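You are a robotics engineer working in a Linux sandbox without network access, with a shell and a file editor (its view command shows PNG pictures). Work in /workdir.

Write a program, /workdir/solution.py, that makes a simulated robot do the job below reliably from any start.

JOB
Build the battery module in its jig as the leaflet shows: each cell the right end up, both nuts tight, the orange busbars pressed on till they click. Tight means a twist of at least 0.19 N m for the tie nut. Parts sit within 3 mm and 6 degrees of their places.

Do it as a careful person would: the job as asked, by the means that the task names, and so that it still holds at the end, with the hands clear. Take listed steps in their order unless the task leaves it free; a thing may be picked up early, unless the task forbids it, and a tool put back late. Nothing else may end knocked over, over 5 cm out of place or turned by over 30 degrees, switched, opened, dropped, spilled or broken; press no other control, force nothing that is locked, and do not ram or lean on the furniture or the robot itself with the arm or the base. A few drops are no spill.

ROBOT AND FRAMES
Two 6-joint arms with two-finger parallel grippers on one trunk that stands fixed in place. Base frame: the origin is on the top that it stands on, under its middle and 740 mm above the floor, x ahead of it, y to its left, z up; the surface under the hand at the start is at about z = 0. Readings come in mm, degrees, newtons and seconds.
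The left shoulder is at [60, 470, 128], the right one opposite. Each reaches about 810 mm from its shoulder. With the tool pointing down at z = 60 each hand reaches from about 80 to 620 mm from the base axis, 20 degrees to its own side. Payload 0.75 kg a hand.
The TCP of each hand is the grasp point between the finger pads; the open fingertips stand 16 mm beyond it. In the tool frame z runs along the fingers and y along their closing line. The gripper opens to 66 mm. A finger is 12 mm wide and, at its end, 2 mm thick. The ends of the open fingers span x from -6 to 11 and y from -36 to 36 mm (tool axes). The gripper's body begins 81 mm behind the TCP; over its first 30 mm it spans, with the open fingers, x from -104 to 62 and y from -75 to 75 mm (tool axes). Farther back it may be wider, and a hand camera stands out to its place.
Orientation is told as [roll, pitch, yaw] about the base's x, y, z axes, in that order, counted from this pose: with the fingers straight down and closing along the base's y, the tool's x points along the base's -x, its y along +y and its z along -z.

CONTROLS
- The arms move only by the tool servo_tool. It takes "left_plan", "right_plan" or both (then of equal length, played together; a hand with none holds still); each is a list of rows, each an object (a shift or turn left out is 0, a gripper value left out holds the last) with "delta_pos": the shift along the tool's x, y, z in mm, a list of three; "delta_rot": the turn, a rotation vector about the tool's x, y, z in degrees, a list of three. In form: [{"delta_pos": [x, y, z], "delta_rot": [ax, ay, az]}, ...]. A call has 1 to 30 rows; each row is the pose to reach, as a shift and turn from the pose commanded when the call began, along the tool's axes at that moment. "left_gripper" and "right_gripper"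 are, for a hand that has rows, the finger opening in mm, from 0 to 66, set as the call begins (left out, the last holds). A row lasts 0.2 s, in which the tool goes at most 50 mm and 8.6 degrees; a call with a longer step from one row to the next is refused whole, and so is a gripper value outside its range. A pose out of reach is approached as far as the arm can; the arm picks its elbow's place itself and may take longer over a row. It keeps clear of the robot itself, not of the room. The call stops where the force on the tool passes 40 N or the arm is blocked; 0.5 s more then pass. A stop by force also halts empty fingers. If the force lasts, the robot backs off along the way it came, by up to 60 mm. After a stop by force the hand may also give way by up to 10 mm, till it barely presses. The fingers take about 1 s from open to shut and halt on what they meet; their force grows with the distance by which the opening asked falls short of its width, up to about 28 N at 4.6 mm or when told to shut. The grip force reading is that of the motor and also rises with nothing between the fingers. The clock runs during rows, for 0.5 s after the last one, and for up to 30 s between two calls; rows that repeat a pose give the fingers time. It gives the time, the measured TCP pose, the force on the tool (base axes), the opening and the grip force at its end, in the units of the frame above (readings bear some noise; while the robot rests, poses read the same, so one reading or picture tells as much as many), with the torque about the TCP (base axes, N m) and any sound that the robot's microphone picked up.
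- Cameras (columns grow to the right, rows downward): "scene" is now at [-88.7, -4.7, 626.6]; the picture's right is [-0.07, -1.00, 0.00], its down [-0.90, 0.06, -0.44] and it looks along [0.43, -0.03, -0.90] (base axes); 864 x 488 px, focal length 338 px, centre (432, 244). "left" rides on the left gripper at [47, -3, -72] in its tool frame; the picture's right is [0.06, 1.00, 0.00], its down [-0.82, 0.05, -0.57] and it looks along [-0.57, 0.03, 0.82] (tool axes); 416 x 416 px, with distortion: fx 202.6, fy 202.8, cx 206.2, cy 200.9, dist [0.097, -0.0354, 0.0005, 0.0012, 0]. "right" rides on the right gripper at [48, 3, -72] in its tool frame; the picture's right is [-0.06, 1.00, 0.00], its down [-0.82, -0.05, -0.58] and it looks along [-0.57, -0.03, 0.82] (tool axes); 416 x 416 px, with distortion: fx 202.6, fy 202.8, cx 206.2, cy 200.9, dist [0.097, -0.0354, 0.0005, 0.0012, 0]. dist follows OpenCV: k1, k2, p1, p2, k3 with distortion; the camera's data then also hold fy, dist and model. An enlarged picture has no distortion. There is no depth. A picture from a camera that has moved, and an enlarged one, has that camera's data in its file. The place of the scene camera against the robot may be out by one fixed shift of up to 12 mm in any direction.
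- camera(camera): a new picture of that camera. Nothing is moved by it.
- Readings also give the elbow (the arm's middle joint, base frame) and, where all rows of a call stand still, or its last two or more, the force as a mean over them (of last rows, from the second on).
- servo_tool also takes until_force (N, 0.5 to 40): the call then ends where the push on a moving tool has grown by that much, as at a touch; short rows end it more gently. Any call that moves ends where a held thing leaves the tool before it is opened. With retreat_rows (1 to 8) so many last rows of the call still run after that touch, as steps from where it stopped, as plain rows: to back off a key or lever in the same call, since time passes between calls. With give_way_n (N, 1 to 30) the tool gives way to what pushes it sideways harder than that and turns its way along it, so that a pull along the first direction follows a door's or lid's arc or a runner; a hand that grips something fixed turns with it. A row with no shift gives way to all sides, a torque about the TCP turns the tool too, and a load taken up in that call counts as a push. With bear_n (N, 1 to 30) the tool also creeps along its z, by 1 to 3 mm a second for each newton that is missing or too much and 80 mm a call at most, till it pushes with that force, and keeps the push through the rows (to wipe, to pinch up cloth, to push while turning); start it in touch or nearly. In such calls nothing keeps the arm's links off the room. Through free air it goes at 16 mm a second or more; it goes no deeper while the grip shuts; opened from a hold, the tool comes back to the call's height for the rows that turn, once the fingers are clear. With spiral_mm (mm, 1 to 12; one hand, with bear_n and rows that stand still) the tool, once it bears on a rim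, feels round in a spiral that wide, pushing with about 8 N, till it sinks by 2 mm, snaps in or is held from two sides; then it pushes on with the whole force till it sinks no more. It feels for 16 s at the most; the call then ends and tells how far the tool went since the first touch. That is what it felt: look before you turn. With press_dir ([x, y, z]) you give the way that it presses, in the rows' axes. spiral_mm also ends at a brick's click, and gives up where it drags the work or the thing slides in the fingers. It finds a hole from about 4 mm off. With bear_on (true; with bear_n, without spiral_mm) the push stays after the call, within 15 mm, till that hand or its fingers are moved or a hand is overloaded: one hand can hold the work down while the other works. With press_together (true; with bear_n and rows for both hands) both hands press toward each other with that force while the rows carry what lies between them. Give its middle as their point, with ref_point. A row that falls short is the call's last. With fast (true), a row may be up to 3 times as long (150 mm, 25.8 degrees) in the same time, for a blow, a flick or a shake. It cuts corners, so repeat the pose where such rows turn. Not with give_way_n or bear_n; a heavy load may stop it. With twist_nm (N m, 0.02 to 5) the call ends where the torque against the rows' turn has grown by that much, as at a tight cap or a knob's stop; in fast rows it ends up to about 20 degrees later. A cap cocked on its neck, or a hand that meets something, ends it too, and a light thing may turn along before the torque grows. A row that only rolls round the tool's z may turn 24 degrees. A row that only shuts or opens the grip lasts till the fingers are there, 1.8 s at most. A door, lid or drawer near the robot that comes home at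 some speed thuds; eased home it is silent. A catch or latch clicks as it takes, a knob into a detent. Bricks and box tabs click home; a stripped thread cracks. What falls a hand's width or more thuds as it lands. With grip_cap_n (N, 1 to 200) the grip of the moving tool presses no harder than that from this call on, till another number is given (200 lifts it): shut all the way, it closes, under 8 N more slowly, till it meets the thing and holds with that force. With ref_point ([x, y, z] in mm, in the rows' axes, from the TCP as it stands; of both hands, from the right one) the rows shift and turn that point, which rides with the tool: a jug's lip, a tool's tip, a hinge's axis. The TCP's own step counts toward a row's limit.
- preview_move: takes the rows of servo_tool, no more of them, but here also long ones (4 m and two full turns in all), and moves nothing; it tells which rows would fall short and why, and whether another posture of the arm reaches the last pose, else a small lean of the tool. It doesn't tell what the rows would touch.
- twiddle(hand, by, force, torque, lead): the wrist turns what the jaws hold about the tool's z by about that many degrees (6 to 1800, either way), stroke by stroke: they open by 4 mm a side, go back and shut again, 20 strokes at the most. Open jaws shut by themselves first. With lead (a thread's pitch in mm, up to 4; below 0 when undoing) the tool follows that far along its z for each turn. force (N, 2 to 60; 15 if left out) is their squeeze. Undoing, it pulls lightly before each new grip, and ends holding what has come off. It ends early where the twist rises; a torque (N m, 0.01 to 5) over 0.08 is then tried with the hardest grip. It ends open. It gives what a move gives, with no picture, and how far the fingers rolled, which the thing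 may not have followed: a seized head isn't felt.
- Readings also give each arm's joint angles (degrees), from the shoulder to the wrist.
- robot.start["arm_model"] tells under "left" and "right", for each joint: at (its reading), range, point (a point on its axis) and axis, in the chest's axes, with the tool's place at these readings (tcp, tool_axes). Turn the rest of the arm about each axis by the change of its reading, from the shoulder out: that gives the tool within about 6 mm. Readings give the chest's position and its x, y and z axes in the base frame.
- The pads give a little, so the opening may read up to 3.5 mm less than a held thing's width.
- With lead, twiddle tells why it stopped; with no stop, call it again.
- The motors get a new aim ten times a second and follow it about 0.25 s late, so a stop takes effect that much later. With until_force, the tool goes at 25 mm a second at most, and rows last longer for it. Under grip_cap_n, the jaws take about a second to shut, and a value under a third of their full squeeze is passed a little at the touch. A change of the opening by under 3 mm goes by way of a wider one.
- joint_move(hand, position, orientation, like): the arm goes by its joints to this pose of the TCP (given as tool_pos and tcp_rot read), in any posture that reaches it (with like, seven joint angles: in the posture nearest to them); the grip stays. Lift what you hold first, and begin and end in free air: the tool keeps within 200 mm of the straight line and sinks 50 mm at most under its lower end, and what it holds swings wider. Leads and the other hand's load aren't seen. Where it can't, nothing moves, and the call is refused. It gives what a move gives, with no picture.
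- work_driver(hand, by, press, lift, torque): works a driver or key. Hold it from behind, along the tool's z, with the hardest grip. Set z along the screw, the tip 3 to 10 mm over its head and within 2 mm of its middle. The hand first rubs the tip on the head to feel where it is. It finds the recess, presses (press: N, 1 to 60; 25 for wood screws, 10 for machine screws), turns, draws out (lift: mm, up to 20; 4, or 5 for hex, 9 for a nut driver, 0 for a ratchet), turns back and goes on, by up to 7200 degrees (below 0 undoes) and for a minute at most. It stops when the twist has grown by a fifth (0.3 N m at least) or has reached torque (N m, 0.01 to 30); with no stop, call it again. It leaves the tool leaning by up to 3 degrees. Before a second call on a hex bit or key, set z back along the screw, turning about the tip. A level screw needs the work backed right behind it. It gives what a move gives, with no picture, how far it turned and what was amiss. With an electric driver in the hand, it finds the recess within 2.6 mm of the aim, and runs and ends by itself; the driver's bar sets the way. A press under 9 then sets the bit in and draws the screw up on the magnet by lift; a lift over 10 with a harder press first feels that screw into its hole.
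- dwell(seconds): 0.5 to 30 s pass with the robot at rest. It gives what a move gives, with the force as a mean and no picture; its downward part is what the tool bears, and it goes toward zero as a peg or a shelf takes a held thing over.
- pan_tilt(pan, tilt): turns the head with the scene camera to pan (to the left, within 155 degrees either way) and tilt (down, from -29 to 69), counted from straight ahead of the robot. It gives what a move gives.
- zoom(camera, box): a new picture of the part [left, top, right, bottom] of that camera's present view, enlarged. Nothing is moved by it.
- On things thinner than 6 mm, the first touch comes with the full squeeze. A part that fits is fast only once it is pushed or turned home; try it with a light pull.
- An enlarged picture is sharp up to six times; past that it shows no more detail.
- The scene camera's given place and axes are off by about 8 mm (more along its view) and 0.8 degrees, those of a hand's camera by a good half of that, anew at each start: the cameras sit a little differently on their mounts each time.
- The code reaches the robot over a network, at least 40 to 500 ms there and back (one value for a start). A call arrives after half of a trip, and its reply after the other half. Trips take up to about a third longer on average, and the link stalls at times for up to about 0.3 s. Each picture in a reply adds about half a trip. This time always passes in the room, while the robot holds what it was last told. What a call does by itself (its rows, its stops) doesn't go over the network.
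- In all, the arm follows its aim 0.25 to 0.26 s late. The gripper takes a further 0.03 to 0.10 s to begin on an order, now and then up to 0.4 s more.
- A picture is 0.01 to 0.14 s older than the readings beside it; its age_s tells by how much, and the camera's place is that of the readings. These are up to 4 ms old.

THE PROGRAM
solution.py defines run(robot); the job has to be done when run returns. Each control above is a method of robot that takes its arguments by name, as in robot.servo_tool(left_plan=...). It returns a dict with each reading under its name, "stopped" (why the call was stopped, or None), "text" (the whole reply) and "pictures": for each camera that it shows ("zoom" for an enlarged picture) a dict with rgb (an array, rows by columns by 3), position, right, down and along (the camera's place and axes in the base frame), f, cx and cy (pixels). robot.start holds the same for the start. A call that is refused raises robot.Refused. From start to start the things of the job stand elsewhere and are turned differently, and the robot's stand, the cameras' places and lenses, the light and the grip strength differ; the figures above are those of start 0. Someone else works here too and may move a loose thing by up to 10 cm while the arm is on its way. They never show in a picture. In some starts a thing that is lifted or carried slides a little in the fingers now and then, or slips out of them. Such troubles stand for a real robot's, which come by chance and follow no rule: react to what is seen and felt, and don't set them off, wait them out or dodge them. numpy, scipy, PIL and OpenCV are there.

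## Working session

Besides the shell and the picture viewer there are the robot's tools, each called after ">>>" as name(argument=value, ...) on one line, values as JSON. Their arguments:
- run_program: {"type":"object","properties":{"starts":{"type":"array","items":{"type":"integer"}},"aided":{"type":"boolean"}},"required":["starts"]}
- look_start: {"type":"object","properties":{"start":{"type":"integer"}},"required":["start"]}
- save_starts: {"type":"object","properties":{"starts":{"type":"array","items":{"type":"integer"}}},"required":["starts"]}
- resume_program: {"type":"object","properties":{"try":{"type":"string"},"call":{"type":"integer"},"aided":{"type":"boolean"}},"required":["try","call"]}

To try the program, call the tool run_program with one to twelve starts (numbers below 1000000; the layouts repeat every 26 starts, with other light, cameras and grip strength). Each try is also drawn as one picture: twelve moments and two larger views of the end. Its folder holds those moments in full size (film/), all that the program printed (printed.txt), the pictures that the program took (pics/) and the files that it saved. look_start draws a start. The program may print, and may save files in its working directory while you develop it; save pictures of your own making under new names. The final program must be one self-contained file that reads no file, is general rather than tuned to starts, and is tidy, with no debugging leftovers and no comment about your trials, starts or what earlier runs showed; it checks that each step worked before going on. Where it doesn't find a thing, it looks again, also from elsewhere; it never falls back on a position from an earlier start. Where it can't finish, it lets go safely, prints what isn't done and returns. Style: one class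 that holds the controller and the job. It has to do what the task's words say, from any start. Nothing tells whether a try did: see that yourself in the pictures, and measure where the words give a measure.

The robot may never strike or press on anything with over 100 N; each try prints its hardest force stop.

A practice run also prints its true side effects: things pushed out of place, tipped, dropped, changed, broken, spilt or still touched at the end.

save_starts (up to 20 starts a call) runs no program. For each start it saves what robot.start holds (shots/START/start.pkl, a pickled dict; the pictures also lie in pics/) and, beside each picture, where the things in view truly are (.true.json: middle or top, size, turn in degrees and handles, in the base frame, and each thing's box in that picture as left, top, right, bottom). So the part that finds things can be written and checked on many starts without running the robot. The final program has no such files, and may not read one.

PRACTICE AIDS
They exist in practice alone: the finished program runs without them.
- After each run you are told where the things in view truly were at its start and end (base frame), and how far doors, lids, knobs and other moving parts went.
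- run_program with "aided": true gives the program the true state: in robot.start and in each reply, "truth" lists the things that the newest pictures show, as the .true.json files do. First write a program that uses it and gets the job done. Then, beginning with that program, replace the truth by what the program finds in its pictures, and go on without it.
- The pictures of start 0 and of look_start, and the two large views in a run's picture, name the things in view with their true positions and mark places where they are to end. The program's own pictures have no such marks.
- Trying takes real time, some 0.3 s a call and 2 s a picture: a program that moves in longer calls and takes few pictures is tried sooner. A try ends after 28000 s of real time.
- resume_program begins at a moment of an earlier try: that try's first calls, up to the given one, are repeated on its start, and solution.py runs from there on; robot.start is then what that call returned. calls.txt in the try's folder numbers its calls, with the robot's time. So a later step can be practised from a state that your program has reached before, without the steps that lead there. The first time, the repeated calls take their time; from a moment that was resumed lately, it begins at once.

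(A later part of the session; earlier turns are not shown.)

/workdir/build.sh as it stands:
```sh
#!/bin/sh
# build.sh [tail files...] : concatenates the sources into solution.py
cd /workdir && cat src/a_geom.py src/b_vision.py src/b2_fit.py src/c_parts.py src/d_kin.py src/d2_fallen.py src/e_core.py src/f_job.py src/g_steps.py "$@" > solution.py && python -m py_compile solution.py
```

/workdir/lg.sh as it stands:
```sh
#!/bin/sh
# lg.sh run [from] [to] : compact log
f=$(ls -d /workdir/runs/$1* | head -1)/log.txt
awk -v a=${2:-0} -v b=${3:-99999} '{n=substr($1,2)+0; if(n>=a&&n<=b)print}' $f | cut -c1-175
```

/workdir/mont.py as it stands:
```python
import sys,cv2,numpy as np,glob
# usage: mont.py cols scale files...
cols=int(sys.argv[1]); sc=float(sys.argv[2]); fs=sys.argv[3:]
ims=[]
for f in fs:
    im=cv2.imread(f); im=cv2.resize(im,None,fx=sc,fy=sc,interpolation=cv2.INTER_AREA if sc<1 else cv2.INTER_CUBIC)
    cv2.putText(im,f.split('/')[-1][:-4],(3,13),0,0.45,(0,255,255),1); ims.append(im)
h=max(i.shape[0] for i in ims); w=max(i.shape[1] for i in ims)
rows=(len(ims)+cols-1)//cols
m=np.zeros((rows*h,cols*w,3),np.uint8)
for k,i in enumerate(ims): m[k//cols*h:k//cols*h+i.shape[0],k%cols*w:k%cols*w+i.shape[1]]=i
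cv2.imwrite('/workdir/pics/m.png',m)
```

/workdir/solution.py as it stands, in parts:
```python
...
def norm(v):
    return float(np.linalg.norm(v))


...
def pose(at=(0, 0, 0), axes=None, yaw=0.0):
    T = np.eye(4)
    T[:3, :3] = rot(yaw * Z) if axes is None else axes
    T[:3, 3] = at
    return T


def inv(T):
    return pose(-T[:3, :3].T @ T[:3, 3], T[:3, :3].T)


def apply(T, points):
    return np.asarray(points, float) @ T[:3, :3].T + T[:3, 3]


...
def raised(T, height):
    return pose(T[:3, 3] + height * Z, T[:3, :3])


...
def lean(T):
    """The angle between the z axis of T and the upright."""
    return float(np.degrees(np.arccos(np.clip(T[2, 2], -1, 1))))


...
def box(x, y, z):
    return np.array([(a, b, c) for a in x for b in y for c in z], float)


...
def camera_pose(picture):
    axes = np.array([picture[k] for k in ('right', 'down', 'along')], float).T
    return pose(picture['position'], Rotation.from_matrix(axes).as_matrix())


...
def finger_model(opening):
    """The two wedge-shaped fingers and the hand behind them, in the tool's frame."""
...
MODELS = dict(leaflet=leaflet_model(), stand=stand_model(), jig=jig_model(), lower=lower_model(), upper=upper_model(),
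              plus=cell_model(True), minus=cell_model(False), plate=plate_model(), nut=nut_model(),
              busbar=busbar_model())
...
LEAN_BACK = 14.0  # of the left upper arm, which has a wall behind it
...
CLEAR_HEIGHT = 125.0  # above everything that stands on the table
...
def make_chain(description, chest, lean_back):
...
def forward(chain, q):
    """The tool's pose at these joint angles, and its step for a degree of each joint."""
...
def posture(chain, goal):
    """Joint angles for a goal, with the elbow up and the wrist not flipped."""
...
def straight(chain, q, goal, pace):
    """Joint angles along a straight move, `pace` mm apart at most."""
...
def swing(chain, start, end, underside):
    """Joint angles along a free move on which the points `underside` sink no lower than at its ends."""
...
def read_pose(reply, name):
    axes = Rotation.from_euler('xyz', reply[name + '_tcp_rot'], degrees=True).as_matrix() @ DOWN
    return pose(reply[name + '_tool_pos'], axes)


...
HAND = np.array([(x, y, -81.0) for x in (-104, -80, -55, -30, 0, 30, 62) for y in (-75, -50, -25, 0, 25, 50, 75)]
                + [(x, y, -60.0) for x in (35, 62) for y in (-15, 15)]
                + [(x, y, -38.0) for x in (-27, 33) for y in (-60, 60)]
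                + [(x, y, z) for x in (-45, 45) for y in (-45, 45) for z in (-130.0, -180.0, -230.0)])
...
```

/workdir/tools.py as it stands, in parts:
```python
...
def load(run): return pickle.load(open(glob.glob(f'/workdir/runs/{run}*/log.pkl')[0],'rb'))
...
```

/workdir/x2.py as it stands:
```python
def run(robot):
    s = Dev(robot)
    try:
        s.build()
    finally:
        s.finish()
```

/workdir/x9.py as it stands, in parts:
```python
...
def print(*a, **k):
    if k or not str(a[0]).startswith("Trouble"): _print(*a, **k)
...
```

View /workdir/runs/059_start308/film.png

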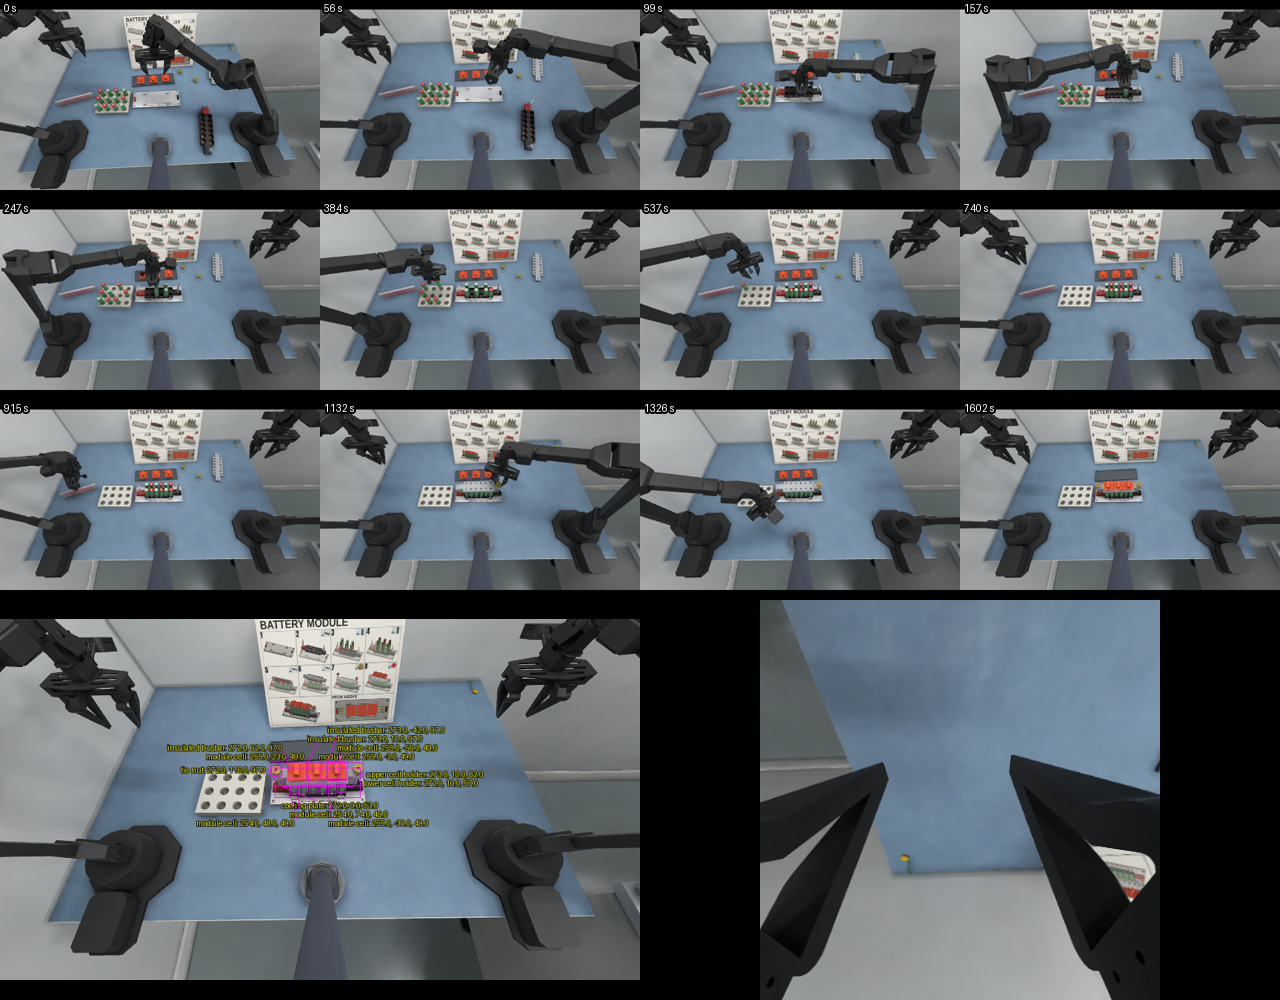

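```bash
cd /workdir && sed -n '372,400p' runs/059_start308/calls.txt | tr '\n' ';'; python mont.py 5 0.6 runs/059_start308/pics/{411,414,416,420,421,426,443,445,449,451}_zoom.png runs/059_start25/pics/{386,388,392,394,396}_zoom.png; python -c "
import cv2
print(cv2.imread('/workdir/pics/m.png').shape)"
```

```text
372 582.4 s zoom;373 584.2 s servo_tool;374 586.4 s servo_tool;375 588.6 s servo_tool;376 588.7 s zoom;377 588.9 s zoom;378 593.7 s servo_tool;379 598.3 s servo_tool;380 600.1 s servo_tool;381 600.2 s zoom;382 602.5 s servo_tool;383 604.0 s servo_tool;384 606.2 s servo_tool;385 611.0 s servo_tool;386 612.2 s servo_tool;387 612.3 s zoom;388 612.5 s zoom;389 612.7 s zoom;390 612.9 s zoom;391 613.0 s zoom;392 613.2 s zoom;393 613.4 s zoom;394 613.6 s zoom;395 613.8 s zoom;396 620.3 s servo_tool;397 621.7 s servo_tool;398 621.8 s zoom;399 623.5 s servo_tool;400 623.6 s zoom;(750, 1250, 3)
```

View /workdir/pics/m.png

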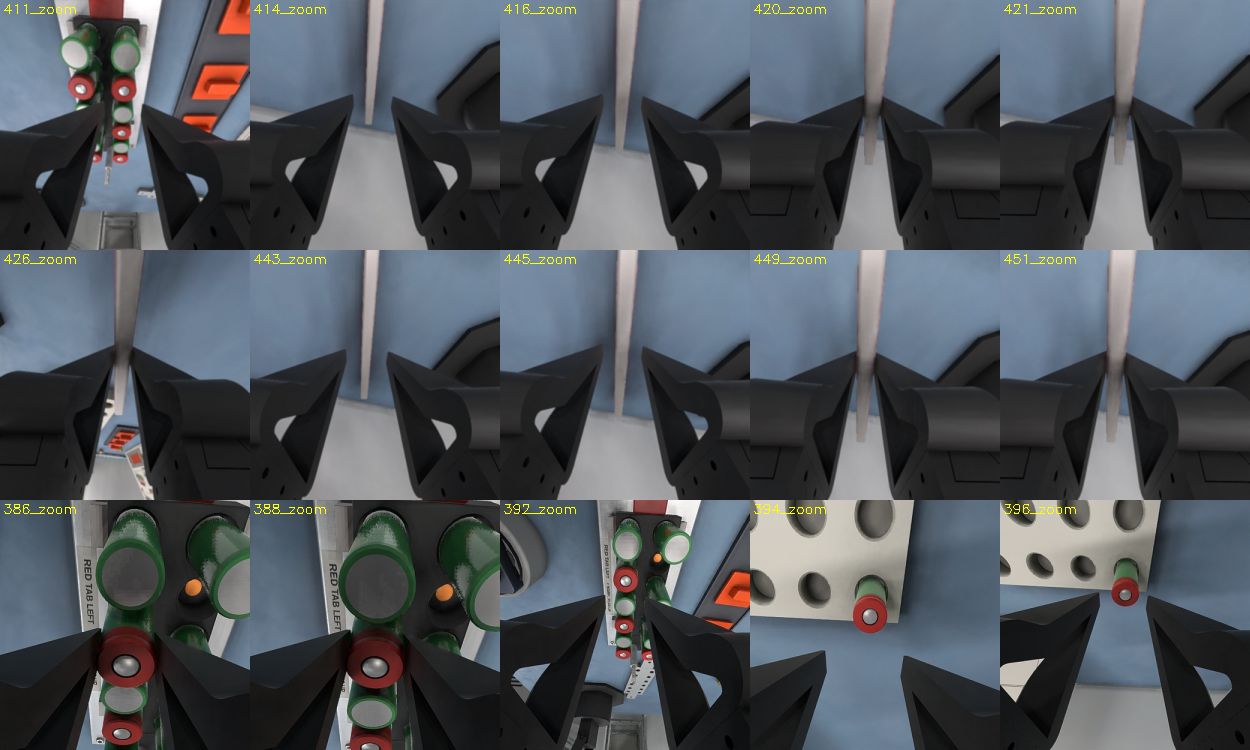

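```bash
cd /workdir && python mont.py 5 0.6 runs/059_start25/pics/{413,415,418,421,423,430,437,438,439,440}_zoom.png; python - <<'E'
import json
for n in (413,415,418,421,423,430,437,438,439,440):
    d=json.load(open(f'/workdir/runs/059_start25/pics/{n}_zoom.json')); print(n,{k:d[k] for k in d if k in('position','along','t','age_s')})
E
```

```text
413 {'position': [189.9, 58.5, 159.5], 'along': [0.0548, -0.6486, -0.7591], 'age_s': 0.052}
415 {'position': [190.4, 57.8, 147.8], 'along': [0.0514, -0.6656, -0.7445], 'age_s': 0.052}
418 {'position': [190.9, 59.5, 189.9], 'along': [0.0498, -0.6644, -0.7457], 'age_s': 0.035}
421 {'position': [28.9, 158.5, 176.3], 'along': [-0.4759, 0.5031, -0.7214], 'age_s': 0.036}
423 {'position': [27.8, 157.0, 129.3], 'along': [-0.4752, 0.5025, -0.7222], 'age_s': 0.021}
430 {'position': [28.4, 160.6, 157.4], 'along': [-0.4721, 0.5053, -0.7225], 'age_s': 0.03}
437 {'position': [-85.1, 0.0, 629.5], 'along': [0.4702, 0.0001, -0.8826], 'age_s': 0.024}
438 {'position': [-85.1, 0.0, 629.5], 'along': [0.4702, 0.0001, -0.8826], 'age_s': 0.045}
439 {'position': [-85.1, 0.0, 629.5], 'along': [0.4702, 0.0001, -0.8826], 'age_s': 0.032}
440 {'position': [-85.1, 0.0, 629.5], 'along': [0.4702, 0.0001, -0.8826], 'age_s': 0.033}
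```

View /workdir/pics/m.png

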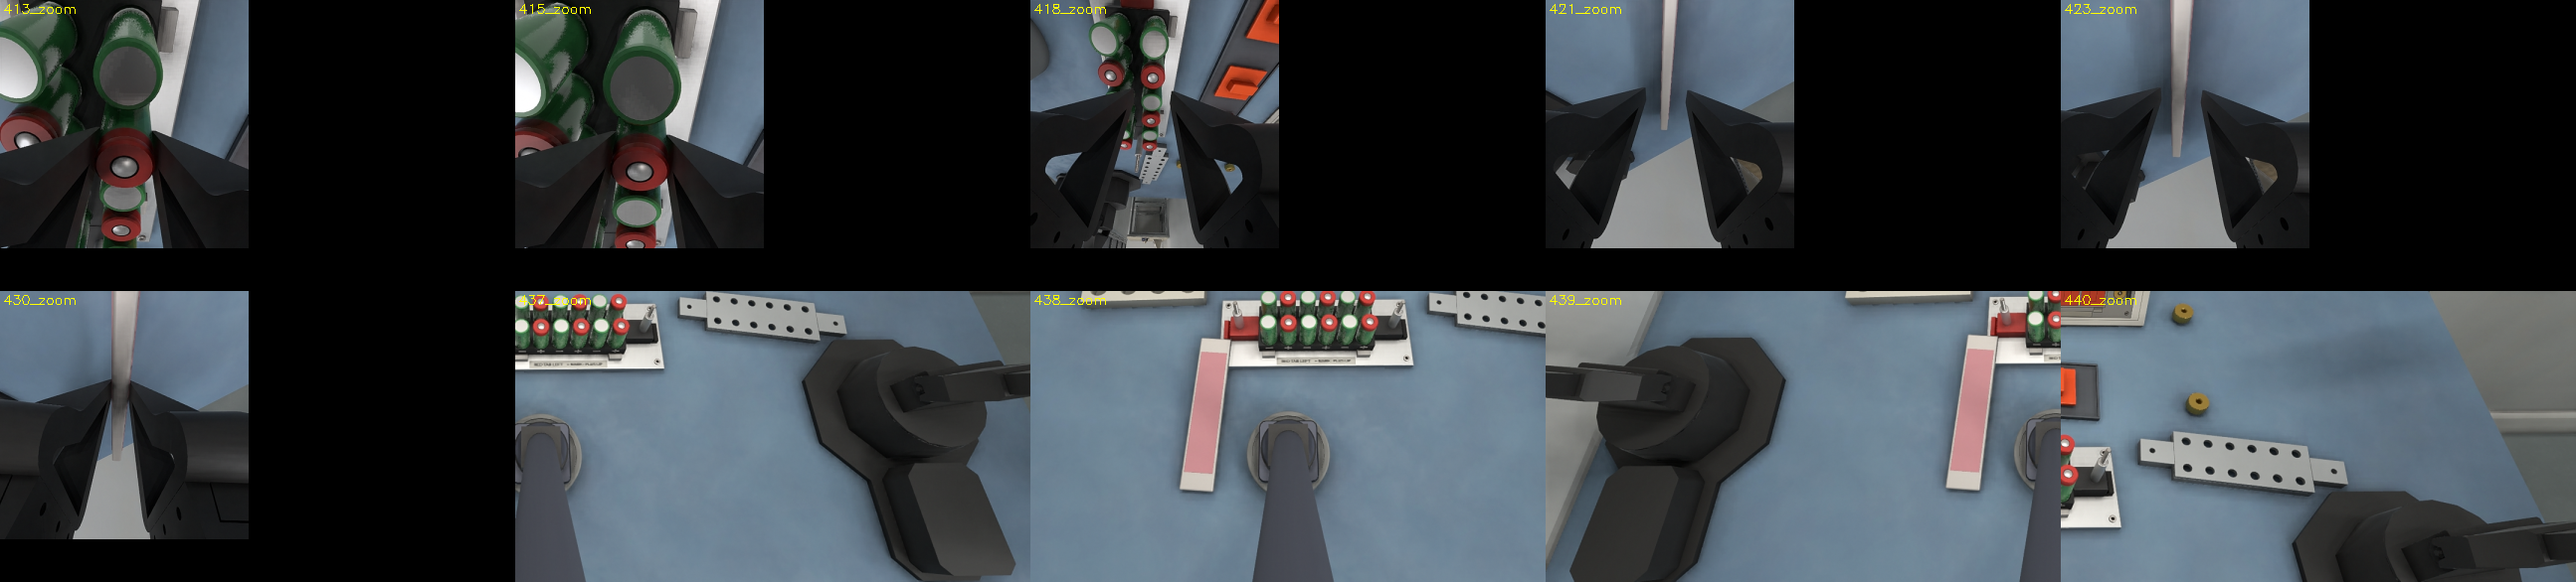

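>>> save_starts(starts=[25])

```text
shots/25: start.pkl, pics/000_scene.true.json, pics/000_right.true.json, pics/000_left.true.json
```

```bash
cd /workdir && cat > t62.py <<'E'
import pickle, json, numpy as np
from solution import *
np.set_printoptions(precision=1, suppress=True, linewidth=170)
start = pickle.load(open('shots/25/start.pkl','rb'))
chain = make_chain(start['arm_model']['left'], start['chest position'], LEAN_BACK)
mount = inv(read_pose(start,'left')) @ camera_pose(start['pictures']['left'])
d = json.load(open('runs/059_start25/pics/430_zoom.json'))
T = camera_pose(d) @ inv(mount)
print('tool', T[:3,3], lean(T))
q = posture(chain, T); print(q)
plate = pose((-18,193,45), yaw=132)
L = inv(T) @ plate
if (plate@inv(L))[0,0]!=0: pass
pts = apply(L, MODELS['plate'].corners)
fing = finger_model(12).corners
points = np.vstack([fing, pts])
def above(T): return raised(T, max(0.0, CLEAR_HEIGHT - apply(T, points)[:, 2].min()))
for yaw in (-90, 90):
    goal = pose((172,-40,32+82), yaw=yaw) @ inv(L)
    up = straight(chain, q, above(T), 25.0)
    over = posture(chain, above(goal))
    path = up + swing(chain, up[-1], over, points)
    print('yaw', yaw, over)
    line_ = apply(L, box(np.linspace(-98,98,30),(-6,6),(0,42)))
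    for p in path:
        F = forward(chain,p)[0]; P = apply(F, line_); H = apply(F, HAND)
        print(F[:3,3], 'plate mid', P.mean(0), 'to pole axis', np.linalg.norm(P[:,:2],axis=1).min().round(), 'hand', np.linalg.norm(H[:,:2],axis=1).min().round())
E
python t62.py
```

```text
tool [-10.4 203.8  95. ] 170.89527315022607
[ 100.9   -4.7  122.5    5.7   69.6 -128.4]
yaw -90 [ 77.4  28.4  60.1   4.4  83.7 -11.7]
[-10.4 203.8 115. ] plate mid [-18. 193.  86.] to pole axis 124.0 hand 98.0
[-10.4 203.8 135. ] plate mid [-18. 193. 106.] to pole axis 124.0 hand 98.0
[-10.4 203.8 155. ] plate mid [-18. 193. 126.] to pole axis 124.0 hand 98.0
[-10.4 203.8 175. ] plate mid [-18. 193. 146.] to pole axis 124.0 hand 98.0
[ -7.1 189.  176.3] plate mid [-12.9 177.2 147.3] to pole axis 122.0 hand 82.0
[ -3.2 174.3 177.4] plate mid [ -7.2 161.8 148.5] to pole axis 123.0 hand 70.0
[  1.4 159.7 178.5] plate mid [ -0.9 146.6 149.6] to pole axis 124.0 hand 65.0
[  6.5 145.3 179.4] plate mid [  6.  131.9 150.5] to pole axis 120.0 hand 60.0
[ 12.2 131.  180.1] plate mid [ 13.6 117.5 151.3] to pole axis 111.0 hand 52.0
[ 18.4 117.  180.7] plate mid [ 21.6 103.6 152. ] to pole axis 99.0 hand 42.0
[ 25.2 103.1 181.1] plate mid [ 30.1  90.1 152.5] to pole axis 84.0 hand 25.0
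[ 32.6  89.6 181.3] plate mid [ 39.1  77.1 152.8] to pole axis 65.0 hand 7.0
[ 40.5  76.3 181.4] plate mid [ 48.6  64.6 153. ] to pole axis 45.0 hand 15.0
[ 49.   63.3 181.3] plate mid [ 58.4  52.6 152.9] to pole axis 22.0 hand 13.0
[ 57.9  50.7 181.1] plate mid [ 68.6  41.  152.7] to pole axis 2.0 hand 11.0
[ 67.4  38.5 180.7] plate mid [ 79.1  30.  152.4] to pole axis 14.0 hand 11.0
[ 77.4  26.6 180.2] plate mid [ 90.   19.5 151.9] to pole axis 39.0 hand 10.0
[ 87.8  15.2 179.6] plate mid [101.1   9.5 151.3] to pole axis 63.0 hand 9.0
[ 98.7   4.3 178.9] plate mid [112.4   0.  150.5] to pole axis 86.0 hand 14.0
[110.   -6.2 178.1] plate mid [124.   -9.  149.7] to pole axis 108.0 hand 28.0
[121.7 -16.2 177.3] plate mid [135.7 -17.5 148.8] to pole axis 127.0 hand 47.0
[133.9 -25.7 176.5] plate mid [147.7 -25.5 147.8] to pole axis 143.0 hand 65.0
[146.3 -34.6 175.7] plate mid [159.8 -33.  146.9] to pole axis 156.0 hand 78.0
[159.2 -43.  175. ] plate mid [172. -40. 146.] to pole axis 166.0 hand 87.0
yaw 90 [ 77.8  48.1  24.8  -4.8 115.  167.2]
[-10.4 203.8 115. ] plate mid [-18. 193.  86.] to pole axis 124.0 hand 98.0
[-10.4 203.8 135. ] plate mid [-18. 193. 106.] to pole axis 124.0 hand 98.0
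[-10.4 203.8 155. ] plate mid [-18. 193. 126.] to pole axis 124.0 hand 98.0
[-10.4 203.8 175. ] plate mid [-18. 193. 146.] to pole axis 124.0 hand 98.0
[ -8.8 196.3 176.1] plate mid [-14.6 185.  146.9] to pole axis 127.0 hand 89.0
[ -7.1 188.9 177.3] plate mid [-11.1 177.2 148. ] to pole axis 132.0 hand 82.0
[ -5.2 181.5 178.7] plate mid [ -7.4 169.6 149.2] to pole axis 138.0 hand 78.0
[ -3.2 174.2 180.1] plate mid [ -3.5 162.3 150.6] to pole axis 141.0 hand 78.0
[ -1.  166.9 181.7] plate mid [  0.4 155.3 152.1] to pole axis 141.0 hand 77.0
[  1.2 159.7 183.3] plate mid [  4.5 148.5 153.7] to pole axis 139.0 hand 75.0
[  3.6 152.5 185. ] plate mid [  8.6 141.9 155.4] to pole axis 134.0 hand 67.0
[  6.1 145.4 186.6] plate mid [ 12.8 135.6 157.1] to pole axis 127.0 hand 60.0
[  8.8 138.4 188.3] plate mid [ 17.  129.6 158.8] to pole axis 118.0 hand 49.0
[ 11.5 131.5 189.9] plate mid [ 21.1 123.8 160.6] to pole axis 106.0 hand 37.0
[ 14.4 124.6 191.4] plate mid [ 25.3 118.2 162.3] to pole axis 93.0 hand 24.0
[ 17.4 117.9 192.9] plate mid [ 29.5 112.8 163.9] to pole axis 78.0 hand 12.0
[ 20.5 111.2 194.2] plate mid [ 33.5 107.7 165.4] to pole axis 62.0 hand 7.0
[ 23.7 104.6 195.4] plate mid [ 37.6 102.7 166.9] to pole axis 46.0 hand 4.0
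[ 27.   98.1 196.5] plate mid [ 41.5  97.9 168.2] to pole axis 29.0 hand 12.0
[ 30.5  91.8 197.4] plate mid [ 45.4  93.3 169.4] to pole axis 12.0 hand 9.0
[ 34.   85.5 198.2] plate mid [ 49.1  88.8 170.4] to pole axis 6.0 hand 5.0
[ 37.7  79.4 198.7] plate mid [ 52.8  84.4 171.2] to pole axis 10.0 hand 12.0
[ 41.4  73.4 199.1] plate mid [ 56.4  80.1 171.9] to pole axis 26.0 hand 8.0
[ 45.3  67.5 199.3] plate mid [ 59.9  75.9 172.4] to pole axis 40.0 hand 2.0
[ 49.2  61.7 199.5] plate mid [ 63.2  71.8 172.8] to pole axis 53.0 hand 2.0
[ 53.3  56.  199.5] plate mid [ 66.5  67.7 173. ] to pole axis 64.0 hand 14.0
[ 57.4  50.5 199.2] plate mid [ 69.7  63.7 173. ] to pole axis 73.0 hand 9.0
[ 61.6  45.1 198.8] plate mid [ 72.8  59.7 172.8] to pole axis 80.0 hand 13.0
[ 65.9  39.9 198.2] plate mid [ 75.9  55.6 172.4] to pole axis 84.0 hand 2.0
[ 70.3  34.8 197.4] plate mid [ 78.9  51.6 171.8] to pole axis 86.0 hand 15.0
[ 74.7  29.8 196.5] plate mid [ 81.9  47.5 171.1] to pole axis 85.0 hand 4.0
[ 79.3  25.  195.4] plate mid [ 84.8  43.5 170.1] to pole axis 83.0 hand 13.0
[ 83.9  20.4 194.2] plate mid [ 87.8  39.3 169. ] to pole axis 77.0 hand 12.0
[ 88.6  15.9 192.9] plate mid [ 90.7  35.2 167.7] to pole axis 70.0 hand 9.0
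[ 93.3  11.6 191.5] plate mid [ 93.7  31.  166.3] to pole axis 60.0 hand 21.0
[ 98.1   7.4 190. ] plate mid [ 96.8  26.7 164.8] to pole axis 49.0 hand 31.0
[102.9   3.4 188.4] plate mid [ 99.9  22.5 163.2] to pole axis 35.0 hand 39.0
[107.8  -0.5 186.9] plate mid [103.1  18.2 161.5] to pole axis 22.0 hand 45.0
[112.8  -4.2 185.3] plate mid [106.5  13.8 159.8] to pole axis 13.0 hand 50.0
[117.8  -7.7 183.8] plate mid [109.9   9.5 158.2] to pole axis 11.0 hand 52.0
[122.8 -11.  182.3] plate mid [113.5   5.1 156.5] to pole axis 16.0 hand 51.0
[127.9 -14.2 180.9] plate mid [117.3   0.8 154.9] to pole axis 30.0 hand 50.0
[133.  -17.2 179.5] plate mid [121.3  -3.5 153.3] to pole axis 46.0 hand 44.0
[138.1 -20.  178.3] plate mid [125.4  -7.7 151.8] to pole axis 63.0 hand 43.0
[143.2 -22.6 177.2] plate mid [129.7 -11.9 150.5] to pole axis 81.0 hand 48.0
[148.4 -25.  176.3] plate mid [134.3 -16.  149.3] to pole axis 97.0 hand 56.0
[153.6 -27.3 175.5] plate mid [139.  -20.  148.2] to pole axis 112.0 hand 67.0
[158.8 -29.4 175. ] plate mid [144.  -23.8 147.3] to pole axis 126.0 hand 80.0
[164.  -31.3 174.6] plate mid [149.2 -27.5 146.7] to pole axis 139.0 hand 89.0
[169.2 -33.  174.6] plate mid [154.6 -30.9 146.4] to pole axis 149.0 hand 97.0
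[174.4 -34.5 175. ] plate mid [160.2 -34.2 146.5] to pole axis 157.0 hand 103.0
[179.6 -35.9 175.1] plate mid [166.  -37.2 146.4] to pole axis 163.0 hand 105.0
[184.8 -37.  175. ] plate mid [172. -40. 146.] to pole axis 166.0 hand 105.0
```

```bash
cd /workdir && ./build.sh devtail.py x2.py
```

```text
(no output)
```

>>> run_program(starts=[25,308,311,337])

```text
start 25: the program ran to its end; ended at 1298 s after 926 calls; force stops 0; side effects: none; picture: runs/061_start25/film.png
truly, at the start (base frame, mm): lower cell holder middle [32.0, -239.0, 47.0], turned 108.0 degrees; cooling plate middle [-18.0, 193.0, 21.0], turned 132.0 degrees; upper cell holder middle [201.0, -329.0, 7.0], turned -98.0 degrees; module cell middle [286.0, 235.0, 39.0], turned -89.0 degrees; module cell middle [239.0, 277.0, 39.0], turned -42.0 degrees; module cell middle [241.0, 189.0, 39.0], turned 5.0 degrees; module cell middle [331.0, 280.0, 39.0], turned 52.0 degrees; module cell middle [334.0, 148.0, 39.0], turned 99.0 degrees; module cell middle [242.0, 145.0, 39.0], turned 146.0 degrees; module cell middle [288.0, 147.0, 39.0], turned -167.0 degrees; module cell middle [240.0, 233.0, 39.0], turned -120.0 degrees; module cell middle [287.0, 191.0, 39.0], turned -73.0 degrees; module cell middle [332.0, 236.0, 39.0], turned -26.0 degrees; module cell middle [285.0, 278.0, 39.0], turned 21.0 degrees; module cell middle [333.0, 192.0, 39.0], turned 68.0 degrees; insulated busbar middle [323.0, 42.0, 17.0], turned -95.0 degrees
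truly, at the end (base frame, mm): lower cell holder middle [172.0, -40.0, 57.0], turned -90.0 degrees; cooling plate middle [71.0, 66.0, 38.0], turned 170.0 degrees; upper cell holder middle [201.0, -329.0, 7.0], turned -98.0 degrees; module cell middle [190.0, -27.0, 49.0], turned -180.0 degrees; module cell middle [154.0, 25.0, 49.0], turned 68.0 degrees; module cell middle [190.0, -105.0, 49.0], turned 14.0 degrees; module cell middle [190.0, -1.0, 49.0], turned -37.0 degrees; module cell middle [190.0, -80.0, 49.0], turned 9.0 degrees; module cell middle [154.0, -80.0, 49.0], turned 57.0 degrees; module cell middle [154.0, -106.0, 49.0], turned 103.0 degrees; module cell middle [154.0, -53.0, 49.0], turned -71.0 degrees; module cell middle [154.0, -27.0, 49.0], turned -162.0 degrees; module cell middle [190.0, 25.0, 49.0], turned -116.0 degrees; module cell middle [154.0, -1.0, 49.0], turned 71.0 degrees; module cell middle [190.0, -53.0, 49.0], turned -21.0 degrees; insulated busbar middle [323.0, 42.0, 17.0], turned -95.0 degrees
Trouble with the cooling plate: it has slipped out of the hand.
Trouble with the cooling plate: it catches on its way in.
Trouble with the cooling plate: it catches on its way in.
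Trouble with the cooling plate: it catches on its way in.
Trouble with the cooling plate: it catches on its way in.
Trouble with the cooling plate: the left arm did not get where it was sent.
Trouble with the cooling plate: it is not where it was seen.
Trouble with the cooling plate: it is not where it was seen.
Trouble with the cooling plate: it is too near a wall.
Trouble with the cooling plate: it is too near a wall.
Not done: the cooling plate, the upper holder, a tie nut, a tie nut, a busbar, a busbar, a busbar
calls 926 t=1289.6 real=1097 cpu=122

start 308: the program ran to its end; ended at 964 s after 608 calls; force stops 0; side effects: none; picture: runs/061_start308/film.png
truly, at the start (base frame, mm): lower cell holder middle [81.0, -237.0, 47.0], turned 170.0 degrees; cooling plate middle [288.0, 477.0, 21.0], turned -75.0 degrees; upper cell holder middle [475.0, -377.0, 7.0], turned 168.0 degrees; module cell middle [258.0, 276.0, 39.0], turned -91.0 degrees; module cell middle [213.0, 321.0, 39.0], turned -44.0 degrees; module cell middle [211.0, 233.0, 39.0], turned 3.0 degrees; module cell middle [305.0, 319.0, 39.0], turned 50.0 degrees; module cell middle [302.0, 187.0, 39.0], turned 97.0 degrees; module cell middle [210.0, 189.0, 39.0], turned 144.0 degrees; module cell middle [256.0, 188.0, 39.0], turned -169.0 degrees; module cell middle [212.0, 277.0, 39.0], turned -122.0 degrees; module cell middle [257.0, 232.0, 39.0], turned -75.0 degrees; module cell middle [304.0, 275.0, 39.0], turned -28.0 degrees; module cell middle [259.0, 320.0, 39.0], turned 19.0 degrees; module cell middle [303.0, 231.0, 39.0], turned 66.0 degrees; insulated busbar middle [414.0, 107.0, 17.0], turned -87.0 degrees
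truly, at the end (base frame, mm): lower cell holder middle [272.0, 9.0, 57.0], turned -90.0 degrees; cooling plate middle [285.0, 443.0, 6.0], turned -69.0 degrees; upper cell holder middle [475.0, -377.0, 7.0], turned 168.0 degrees; module cell middle [254.0, 74.0, 49.0], turned -4.0 degrees; module cell middle [291.0, 74.0, 49.0], turned 125.0 degrees; module cell middle [254.0, -4.0, 49.0], turned -170.0 degrees; module cell middle [291.0, 48.0, 49.0], turned -121.0 degrees; module cell middle [255.0, -30.0, 49.0], turned 102.0 degrees; module cell middle [291.0, -30.0, 49.0], turned 55.0 degrees; module cell middle [255.0, -56.0, 49.0], turned -159.0 degrees; module cell middle [291.0, -4.0, 49.0], turned -12.0 degrees; module cell middle [255.0, 22.0, 49.0], turned -165.0 degrees; module cell middle [291.0, 22.0, 49.0], turned -139.0 degrees; module cell middle [254.0, 48.0, 49.0], turned 168.0 degrees; module cell middle [291.0, -56.0, 49.0], turned -24.0 degrees; insulated busbar middle [414.0, 107.0, 17.0], turned -87.0 degrees
Trouble with the cooling plate: it sits badly in the hand.
Trouble with the cooling plate: it sits badly in the hand.
Trouble with the cooling plate: it sits badly in the hand.
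Trouble with the cooling plate: it sits badly in the hand.
Trouble with the cooling plate: it sits badly in the hand.
Trouble with the cooling plate: it sits badly in the hand.
Trouble with the cooling plate: it sits badly in the hand.
Trouble with the cooling plate: it has slipped out of the hand.
Trouble with the cooling plate: it is not where it was seen.
Trouble with the cooling plate: it is not where it was seen.
Not done: the cooling plate, the upper holder, a tie nut, a tie nut, a busbar, a busbar, a busbar
calls 608 t=963.6 real=699 cpu=81

start 311: the program ran to its end; ended at 1500 s after 1051 calls; force stops 1, the hardest at 40 N; side effects: none; picture: runs/061_start311/film.png
truly, at the start (base frame, mm): lower cell holder middle [32.0, -239.0, 47.0], turned 108.0 degrees; cooling plate middle [-18.0, 193.0, 21.0], turned 132.0 degrees; upper cell holder middle [201.0, -329.0, 7.0], turned -98.0 degrees; module cell middle [286.0, 235.0, 39.0], turned -89.0 degrees; module cell middle [239.0, 277.0, 39.0], turned -42.0 degrees; module cell middle [241.0, 189.0, 39.0], turned 5.0 degrees; module cell middle [331.0, 280.0, 39.0], turned 52.0 degrees; module cell middle [334.0, 148.0, 39.0], turned 99.0 degrees; module cell middle [242.0, 145.0, 39.0], turned 146.0 degrees; module cell middle [288.0, 147.0, 39.0], turned -167.0 degrees; module cell middle [240.0, 233.0, 39.0], turned -120.0 degrees; module cell middle [287.0, 191.0, 39.0], turned -73.0 degrees; module cell middle [332.0, 236.0, 39.0], turned -26.0 degrees; module cell middle [285.0, 278.0, 39.0], turned 21.0 degrees; module cell middle [333.0, 192.0, 39.0], turned 68.0 degrees; insulated busbar middle [323.0, 42.0, 17.0], turned -95.0 degrees
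truly, at the end (base frame, mm): lower cell holder middle [172.0, -40.0, 57.0], turned -90.0 degrees; cooling plate middle [172.0, -41.0, 53.0], turned 90.0 degrees; upper cell holder middle [172.0, -40.0, 82.0], turned -90.0 degrees; module cell middle [190.0, -26.0, 49.0], turned -180.0 degrees; module cell middle [154.0, 25.0, 49.0], turned 69.0 degrees; module cell middle [190.0, -105.0, 49.0], turned 14.0 degrees; module cell middle [190.0, -1.0, 49.0], turned -38.0 degrees; module cell middle [190.0, -79.0, 49.0], turned 10.0 degrees; module cell middle [154.0, -79.0, 49.0], turned 56.0 degrees; module cell middle [153.0, -105.0, 49.0], turned 103.0 degrees; module cell middle [154.0, -53.0, 49.0], turned -50.0 degrees; module cell middle [153.0, -26.0, 49.0], turned -165.0 degrees; module cell middle [190.0, 25.0, 49.0], turned -118.0 degrees; module cell middle [154.0, -1.0, 49.0], turned -129.0 degrees; module cell middle [190.0, -53.0, 49.0], turned -22.0 degrees; insulated busbar middle [172.0, 12.0, 97.0], turned -90.0 degrees
Trouble with the cooling plate: it has slipped out of the hand.
Trouble with the cooling plate: it is not where it was seen.
Trouble with the cooling plate: it catches on its way in.
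Trouble with the cooling plate: it catches on its way in.
Trouble with a tie nut: it was set down and needs a new look.
The module is built.
calls 1051 t=1499.6 real=1333 cpu=101

start 337: the program ran to its end; ended at 1192 s after 649 calls; force stops 1, the hardest at 40 N; side effects: none; picture: runs/061_start337/film.png
truly, at the start (base frame, mm): lower cell holder middle [32.0, -239.0, 47.0], turned 108.0 degrees; cooling plate middle [-18.0, 193.0, 21.0], turned 132.0 degrees; upper cell holder middle [201.0, -329.0, 7.0], turned -98.0 degrees; module cell middle [286.0, 235.0, 39.0], turned -89.0 degrees; module cell middle [239.0, 277.0, 39.0], turned -42.0 degrees; module cell middle [241.0, 189.0, 39.0], turned 5.0 degrees; module cell middle [331.0, 280.0, 39.0], turned 52.0 degrees; module cell middle [334.0, 148.0, 39.0], turned 99.0 degrees; module cell middle [242.0, 145.0, 39.0], turned 146.0 degrees; module cell middle [288.0, 147.0, 39.0], turned -167.0 degrees; module cell middle [240.0, 233.0, 39.0], turned -120.0 degrees; module cell middle [287.0, 191.0, 39.0], turned -73.0 degrees; module cell middle [332.0, 236.0, 39.0], turned -26.0 degrees; module cell middle [285.0, 278.0, 39.0], turned 21.0 degrees; module cell middle [333.0, 192.0, 39.0], turned 68.0 degrees; insulated busbar middle [323.0, 42.0, 17.0], turned -95.0 degrees
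truly, at the end (base frame, mm): lower cell holder middle [172.0, -40.0, 57.0], turned -90.0 degrees; cooling plate middle [89.0, 73.0, 40.0], turned 166.0 degrees; upper cell holder middle [201.0, -329.0, 7.0], turned -98.0 degrees; module cell middle [190.0, -28.0, 49.0], turned -178.0 degrees; module cell middle [154.0, 25.0, 49.0], turned 68.0 degrees; module cell middle [190.0, -106.0, 49.0], turned 15.0 degrees; module cell middle [191.0, -2.0, 49.0], turned -37.0 degrees; module cell middle [190.0, -80.0, 49.0], turned 10.0 degrees; module cell middle [154.0, -79.0, 49.0], turned 57.0 degrees; module cell middle [154.0, -106.0, 49.0], turned 103.0 degrees; module cell middle [154.0, -54.0, 49.0], turned 110.0 degrees; module cell middle [154.0, -28.0, 49.0], turned -164.0 degrees; module cell middle [190.0, 24.0, 49.0], turned -116.0 degrees; module cell middle [154.0, -2.0, 49.0], turned 71.0 degrees; module cell middle [190.0, -54.0, 49.0], turned -22.0 degrees; insulated busbar middle [323.0, 42.0, 17.0], turned -95.0 degrees
Trouble with the cooling plate: it has slipped out of the hand.
Trouble with the cooling plate: it is not where it was seen.
Trouble with the cooling plate: none was found standing.
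Trouble with the cooling plate: none was found standing.
Trouble with the cooling plate: none was found standing.
Trouble with the cooling plate: none was found standing.
Trouble with the cooling plate: none was found standing.
Trouble with the cooling plate: none was found standing.
Trouble with the cooling plate: none was found standing.
Trouble with the cooling plate: none was found standing.
Not done: the cooling plate, the upper holder, a tie nut, a tie nut, a busbar, a busbar, a busbar
calls 649 t=1192.3 real=870 cpu=147
```

```bash
cd /workdir && for r in 25 311 337; do echo == $r; n=$(grep -m1 MISHAP runs/061_start$r/log.txt | tr -d '[' | cut -d']' -f1); ./lg.sh 061_start$r $((n-12)) $((n+2)) | grep -v " sees " | cut -c1-200; awk -v n=$n '$1>=n-3 && $1<=n+3' runs/061_start$r/replies.txt | cut -c1-700; done
```

```text
== 25
[380] l move to [-15.6 192.4 113.5] err=[ 0.69 -0.83  2.42 -0.31  0.01  0.16] F=[0.2, -1.4, 3.2] g=29.9 
[382] l move to [-16.  192.5  67.9] err=[-0.54 -1.34  1.66 -0.26  0.15 -0.06] F=[0.3, -1.0, 4.5] g=29.9 
[384] l move to [-15.1 192.7  66.4] err=[ 0.44 -1.48  0.15  0.06 -0.02 -0.1 ] F=[-1.0, -7.8, -0.1] g=29.9 
[385] l move to [-15.9 194.6  65.6] err=[-0.36  0.32 -0.65  0.12 -0.1  -0.12] F=[-0.8, -8.3, -0.5] g=29.9 
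[386] l move (contact) to [-15.3 194.4  47.8] err=[ 0.29  0.11  0.52 -0.03 -0.14 -0.18] F=[-0.9, -0.9, 5.1] g=29.9 
[387] ** gripped 11.2 24.2 [ 0.53  0.23  0.04 -0.11  0.05  0.06]
[388] l move (contact) to [-14.4 195.2  90.5] err=[ 0.58  0.7  -1.83  0.22 -0.25  0.27] F=[1.0, -1.6, -8.1] g=11.2 
[389] ** in hand [ 7.31  0.27 46.79  0.09  7.75 -0.09] 11.2
[391] l move to [ 84.1   8.3 174.8] err=[-88.61  51.45  13.59   3.69   1.03 -46.94] F=[0.8, 2.1, 1.8] g=32.8 stopped in row 1 (left hand): the arm was blocked; the commanded p
[391] ** MISHAP the cooling plate it has slipped out of the hand
[393] l move (contact) to [ 85.    8.2 213. ] err=[ 0.86  0.3   8.   -1.05 -0.26  2.29] F=[-0.7, 11.0, -5.2] g=42.6 
391 servo_tool stopped in row 1 (left hand): the arm was blocked; the commanded pose is now the measured one ['stops so far: 1', 'stopped in row 1 (left hand): the arm was blocked; the commanded pose is now the measured one']
392 servo_tool None ['stops so far: 1']
393 servo_tool None ['stops so far: 1']
394 joint_move None ['stops so far: 1']
== 311
[376] l move (contact) to [192.8  -6.4 119.5] err=[ 0.34  0.41 -3.86  0.59  0.04 -0.17] F=[1.0, 0.2, -5.1] g=26.9 
[377] ** verified True plus [ 0.56  0.61  1.42  0.45 -0.34 -0.14] 0.8 1.4
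[377] CHECKPOINT 13 t=556.5 real=426
[377] ** choice plate left 2.9 0.3 0 [ 1.08 -0.   47.25 -0.   -8.   -0.  ]
[379] l move to [-15.4 192.9 111.9] err=[-0.22 -0.1   0.85 -0.24  0.01  0.01] F=[0.2, 0.1, 4.2] g=29.9 
[381] l move to [-15.2 193.5  67.5] err=[ 0.13 -0.19  1.17 -0.27  0.09 -0.21] F=[0.8, -1.0, 3.7] g=29.9 
[383] l move (contact) to [-15.7 194.2  48.4] err=[-0.22  0.1   1.1  -0.02 -0.16 -0.15] F=[1.0, -1.5, 3.6] g=29.9 
[384] ** gripped 11.2 33.2 [-0.25  0.54  0.22 -0.03 -0.17 -0.15]
[385] l move (contact) to [-15.5 196.2  89.1] err=[ 0.16  1.51 -3.39  0.72 -0.05 -0.16] F=[-0.6, -0.8, -7.2] g=11.2 
[386] ** in hand [ 8.17  0.55 46.84 -0.09  7.94 -0.23] 11.2
[387] l move to [ 78.1  11.8 169.5] err=[-95.19  56.14   8.47   4.89   1.41 -50.06] F=[1.0, -0.4, 4.9] g=27.3 stopped in row 20 (left hand): the force on the tool passed its l
[387] ** MISHAP the cooling plate it has slipped out of the hand
[389] l move (contact) to [ 78.2  10.2 204.6] err=[ 0.05 -1.55  5.   -1.06 -0.34  2.48] F=[-1.0, 2.5, -3.1] g=37.3 
387 servo_tool stopped in row 20 (left hand): the force on the tool passed its limit at 40 N (the readings are from after the stop); the commanded pose is now the measured one ['stops so far: 1, the hardest at 40 N', 'stopped in row 20 (left hand): the force on the tool passed its limit at 40 N (the readings are from after the stop); the commanded pose is now the measured one']
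388 servo_tool None ['stops so far: 1, the hardest at 40 N']
389 servo_tool None ['stops so far: 1, the hardest at 40 N']
390 joint_move None ['stops so far: 1, the hardest at 40 N']
== 337
[393] ** verified True plus [-0.37  0.23  2.01  0.07  0.11  0.21] 0.4 2.0
[393] CHECKPOINT 13 t=616.4 real=453
[393] ** choice plate left 2.9 0.3 0 [ 1.08 -0.   47.25 -0.   -8.   -0.  ]
[395] l move to [-15.1 193.4 110.8] err=[-0.52  0.73 -0.21 -0.36 -0.1   0.36] F=[0.3, -0.8, 4.4] g=30.2 
[397] l move to [-14.9 192.8  64.4] err=[-0.28 -0.1  -1.89  0.08  0.07 -0.19] F=[0.8, 2.0, 1.8] g=30.2 
[399] l move (contact) to [-14.5 194.6  47.5] err=[ 0.24  1.16  0.23 -0.07 -0.15  0.03] F=[0.3, -2.1, 4.5] g=30.2 
[400] l move to [-13.8 194.8  47.5] err=[ 0.83  1.48  0.24  0.13  0.04 -0.06] F=[0.4, 5.0, -0.9] g=30.2 
[401] l move to [-14.7 193.7  47.8] err=[ 0.03  0.28  0.54 -0.09 -0.03 -0.05] F=[1.9, 6.4, 0.7] g=30.2 
[402] ** gripped 11.5 32.6 [ 0.23 -1.03  0.69 -0.37 -0.03 -0.12]
[403] l move (contact) to [-12.9 192.8  91.6] err=[ 1.55  0.39 -1.37  0.29 -0.32  0.15] F=[0.7, -0.1, -7.8] g=11.5 
[404] ** in hand [ 6.49 -0.04 47.53  0.27  7.56 -0.09] 11.5
[405] l move to [ 83.1  11.  169.6] err=[-91.39  54.18   8.15   4.78   1.45 -49.58] F=[3.5, -1.6, 4.1] g=28.0 stopped in row 20 (left hand): the force on the tool passed its l
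[405] ** MISHAP the cooling plate it has slipped out of the hand
[407] l move (contact) to [ 77.   10.  208.9] err=[-4.74 -0.7   9.4  -1.41 -0.27  1.78] F=[-0.5, 7.1, -4.2] g=38.2 
405 servo_tool stopped in row 20 (left hand): the force on the tool passed its limit at 40 N (the readings are from after the stop); the commanded pose is now the measured one ['stops so far: 1, the hardest at 40 N', 'stopped in row 20 (left hand): the force on the tool passed its limit at 40 N (the readings are from after the stop); the commanded pose is now the measured one']
406 servo_tool None ['stops so far: 1, the hardest at 40 N']
407 servo_tool None ['stops so far: 1, the hardest at 40 N']
408 joint_move None ['stops so far: 1, the hardest at 40 N']
```

```bash
cd /workdir && r=308; n=$(grep -m1 MISHAP runs/061_start$r/log.txt | tr -d '[' | cut -d']' -f1); ./lg.sh 061_start$r $((n-10)) $((n+32)) | grep -v "s sees " | cut -c1-200; grep -n "MISHAP" runs/061_start$r/log.txt
```

```text
[367] l move to [294.5 476.8 110.2] err=[-0.33  0.44 -0.53  0.17  0.13  0.21] F=[5.5, -2.1, 1.5] g=29.7 
[368]    l sees plate28 ok n=106 share=1.00 surp=0.8 step=[-0.48 -0.59 -0.2  -0.09  0.02 -0.24]
[369] l move to [294.5 475.5  67.6] err=[ 0.13 -0.85  1.49 -0.21 -0.43  0.11] F=[0.3, -1.1, 3.7] g=29.7 
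[370]    l sees plate28 ok n=104 share=0.98 surp=0.2 step=[ 0.1   0.02  0.01 -0.01  0.   -0.07]
[371] l move to [294.3 476.3  66.4] err=[-0.2  -0.11  0.35 -0.19  0.05 -0.27] F=[-5.2, 0.1, 0.8] g=29.7 
[372] l move (contact) to [295.3 475.8  47.2] err=[ 0.86 -0.66  0.07 -0.19 -0.3   0.11] F=[1.6, 0.6, 3.9] g=29.7 
[373] l move to [295.1 475.9  46.9] err=[ 0.65 -0.57 -0.24 -0.11 -0.18  0.04] F=[-1.3, -0.6, 1.1] g=29.7 
[374] ** gripped 11.4 33.2 [ 0.91  0.16  0.15  0.1  -0.16 -0.26]
[375] l move (contact) to [294.2 476.4  91.2] err=[-1.14 -0.15 -0.97 -0.1   0.5  -0.32] F=[0.8, -0.7, -8.3] g=11.4 
[376]    l sees plate28 NO n=97 share=0.48 surp=0.5 step=[ 0.5   0.22 -0.56 -0.02  0.02  0.32]
[377]    l sees plate28 NO n=97 share=0.46 surp=0.5 step=[ 0.23  0.88 -0.75  1.2   0.34  0.37]
[377] ** MISHAP the cooling plate it sits badly in the hand
[377] ** aside [294.98 476.92  -0.25] 8.095510705283449 2 0
[380] l move to [295.4 476.9  73.5] err=[ 1.23  0.53  1.78  0.15 -0.02 -0.2 ] F=[1.5, 1.3, 2.1] g=11.4 
[381]    l sees plate28 ok n=97 share=0.69 surp=0.9 step=[-1.34  1.19 -1.48  2.52  0.55 -0.3 ]
[382] l move (contact) to [295.  476.7  46.8] err=[ 0.55 -0.06  2.73 -0.01 -0.    0.15] F=[-4.4, 1.3, 22.7] g=11.4 
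[384] l move (contact) to [294.2 476.9  84.6] err=[-1.43 -0.33 -2.69 -0.08  0.49  0.  ] F=[-0.8, -2.1, -5.1] g=26.6 
[386] l move to [331.  439.6 225. ] err=[ 0.02 -0.28 -4.93 -0.1   0.69 -0.28] F=[2.0, 1.1, -2.9] g=26.6 
[395] ** choice plate left 18.5 0.5 180 [-23.92   0.    47.25  -0.    -8.    -0.  ]
[397] l move to [302.2 453.5 110.6] err=[ 0.49  0.45  0.06  0.18 -0.12  0.16] F=[3.3, -1.0, 2.6] g=30.4 
[398]    l sees plate28 ok n=120 share=0.99 surp=0.1 step=[-0.19 -0.03  0.01  0.01  0.    0.19]
[399] l move to [301.3 453.5  65.3] err=[ 0.13  0.39 -0.48  0.11  0.04  0.37] F=[1.2, -0.6, 3.7] g=30.4 
[400]    l sees plate28 ok n=120 share=0.95 surp=0.4 step=[ 0.23  0.   -0.02 -0.09 -0.    0.07]
[401] l move (contact) to [301.1 453.7  45.8] err=[-0.3   0.53 -0.99  0.21  0.17  0.21] F=[1.6, -0.3, 3.6] g=30.4 
[402] ** gripped 11.6 33.3 [-0.45  0.52 -1.15  0.2   0.2   0.22]
[403] l move (contact) to [299.2 452.8  88.5] err=[-1.74 -0.9  -2.18 -0.18  0.23 -0.12] F=[-0.8, -0.4, -7.6] g=11.6 
[404]    l sees plate28 NO n=120 share=0.44 surp=0.8 step=[-0.47  0.1  -0.06  2.9   0.75 -0.06]
[405]    l sees plate28 NO n=120 share=0.40 surp=5.5 step=[ 3.79 -0.56 -1.32 -2.54 -0.99 -7.8 ]
[405] ** MISHAP the cooling plate it sits badly in the hand
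[405] ** aside [295.57 476.7   -0.25] 8.440515658805843 2 0
[408] l move to [289.6 498.8  70.9] err=[-0.21 -0.04  0.41  0.08  0.16 -0.05] F=[3.9, 1.5, 1.6] g=11.6 
[409]    l sees plate28 ok n=120 share=0.69 surp=0.2 step=[-0.17  0.82 -1.33  1.4   0.41 -0.11]
1130:[377] ** MISHAP the cooling plate it sits badly in the hand
1164:[405] ** MISHAP the cooling plate it sits badly in the hand
1200:[435] ** MISHAP the cooling plate it sits badly in the hand
1236:[465] ** MISHAP the cooling plate it sits badly in the hand
1270:[493] ** MISHAP the cooling plate it sits badly in the hand
1304:[521] ** MISHAP the cooling plate it sits badly in the hand
1338:[549] ** MISHAP the cooling plate it sits badly in the hand
1341:[550] ** MISHAP the cooling plate it has slipped out of the hand
1550:[576] ** MISHAP the cooling plate it is not where it was seen
1755:[604] ** MISHAP the cooling plate it is not where it was seen
```

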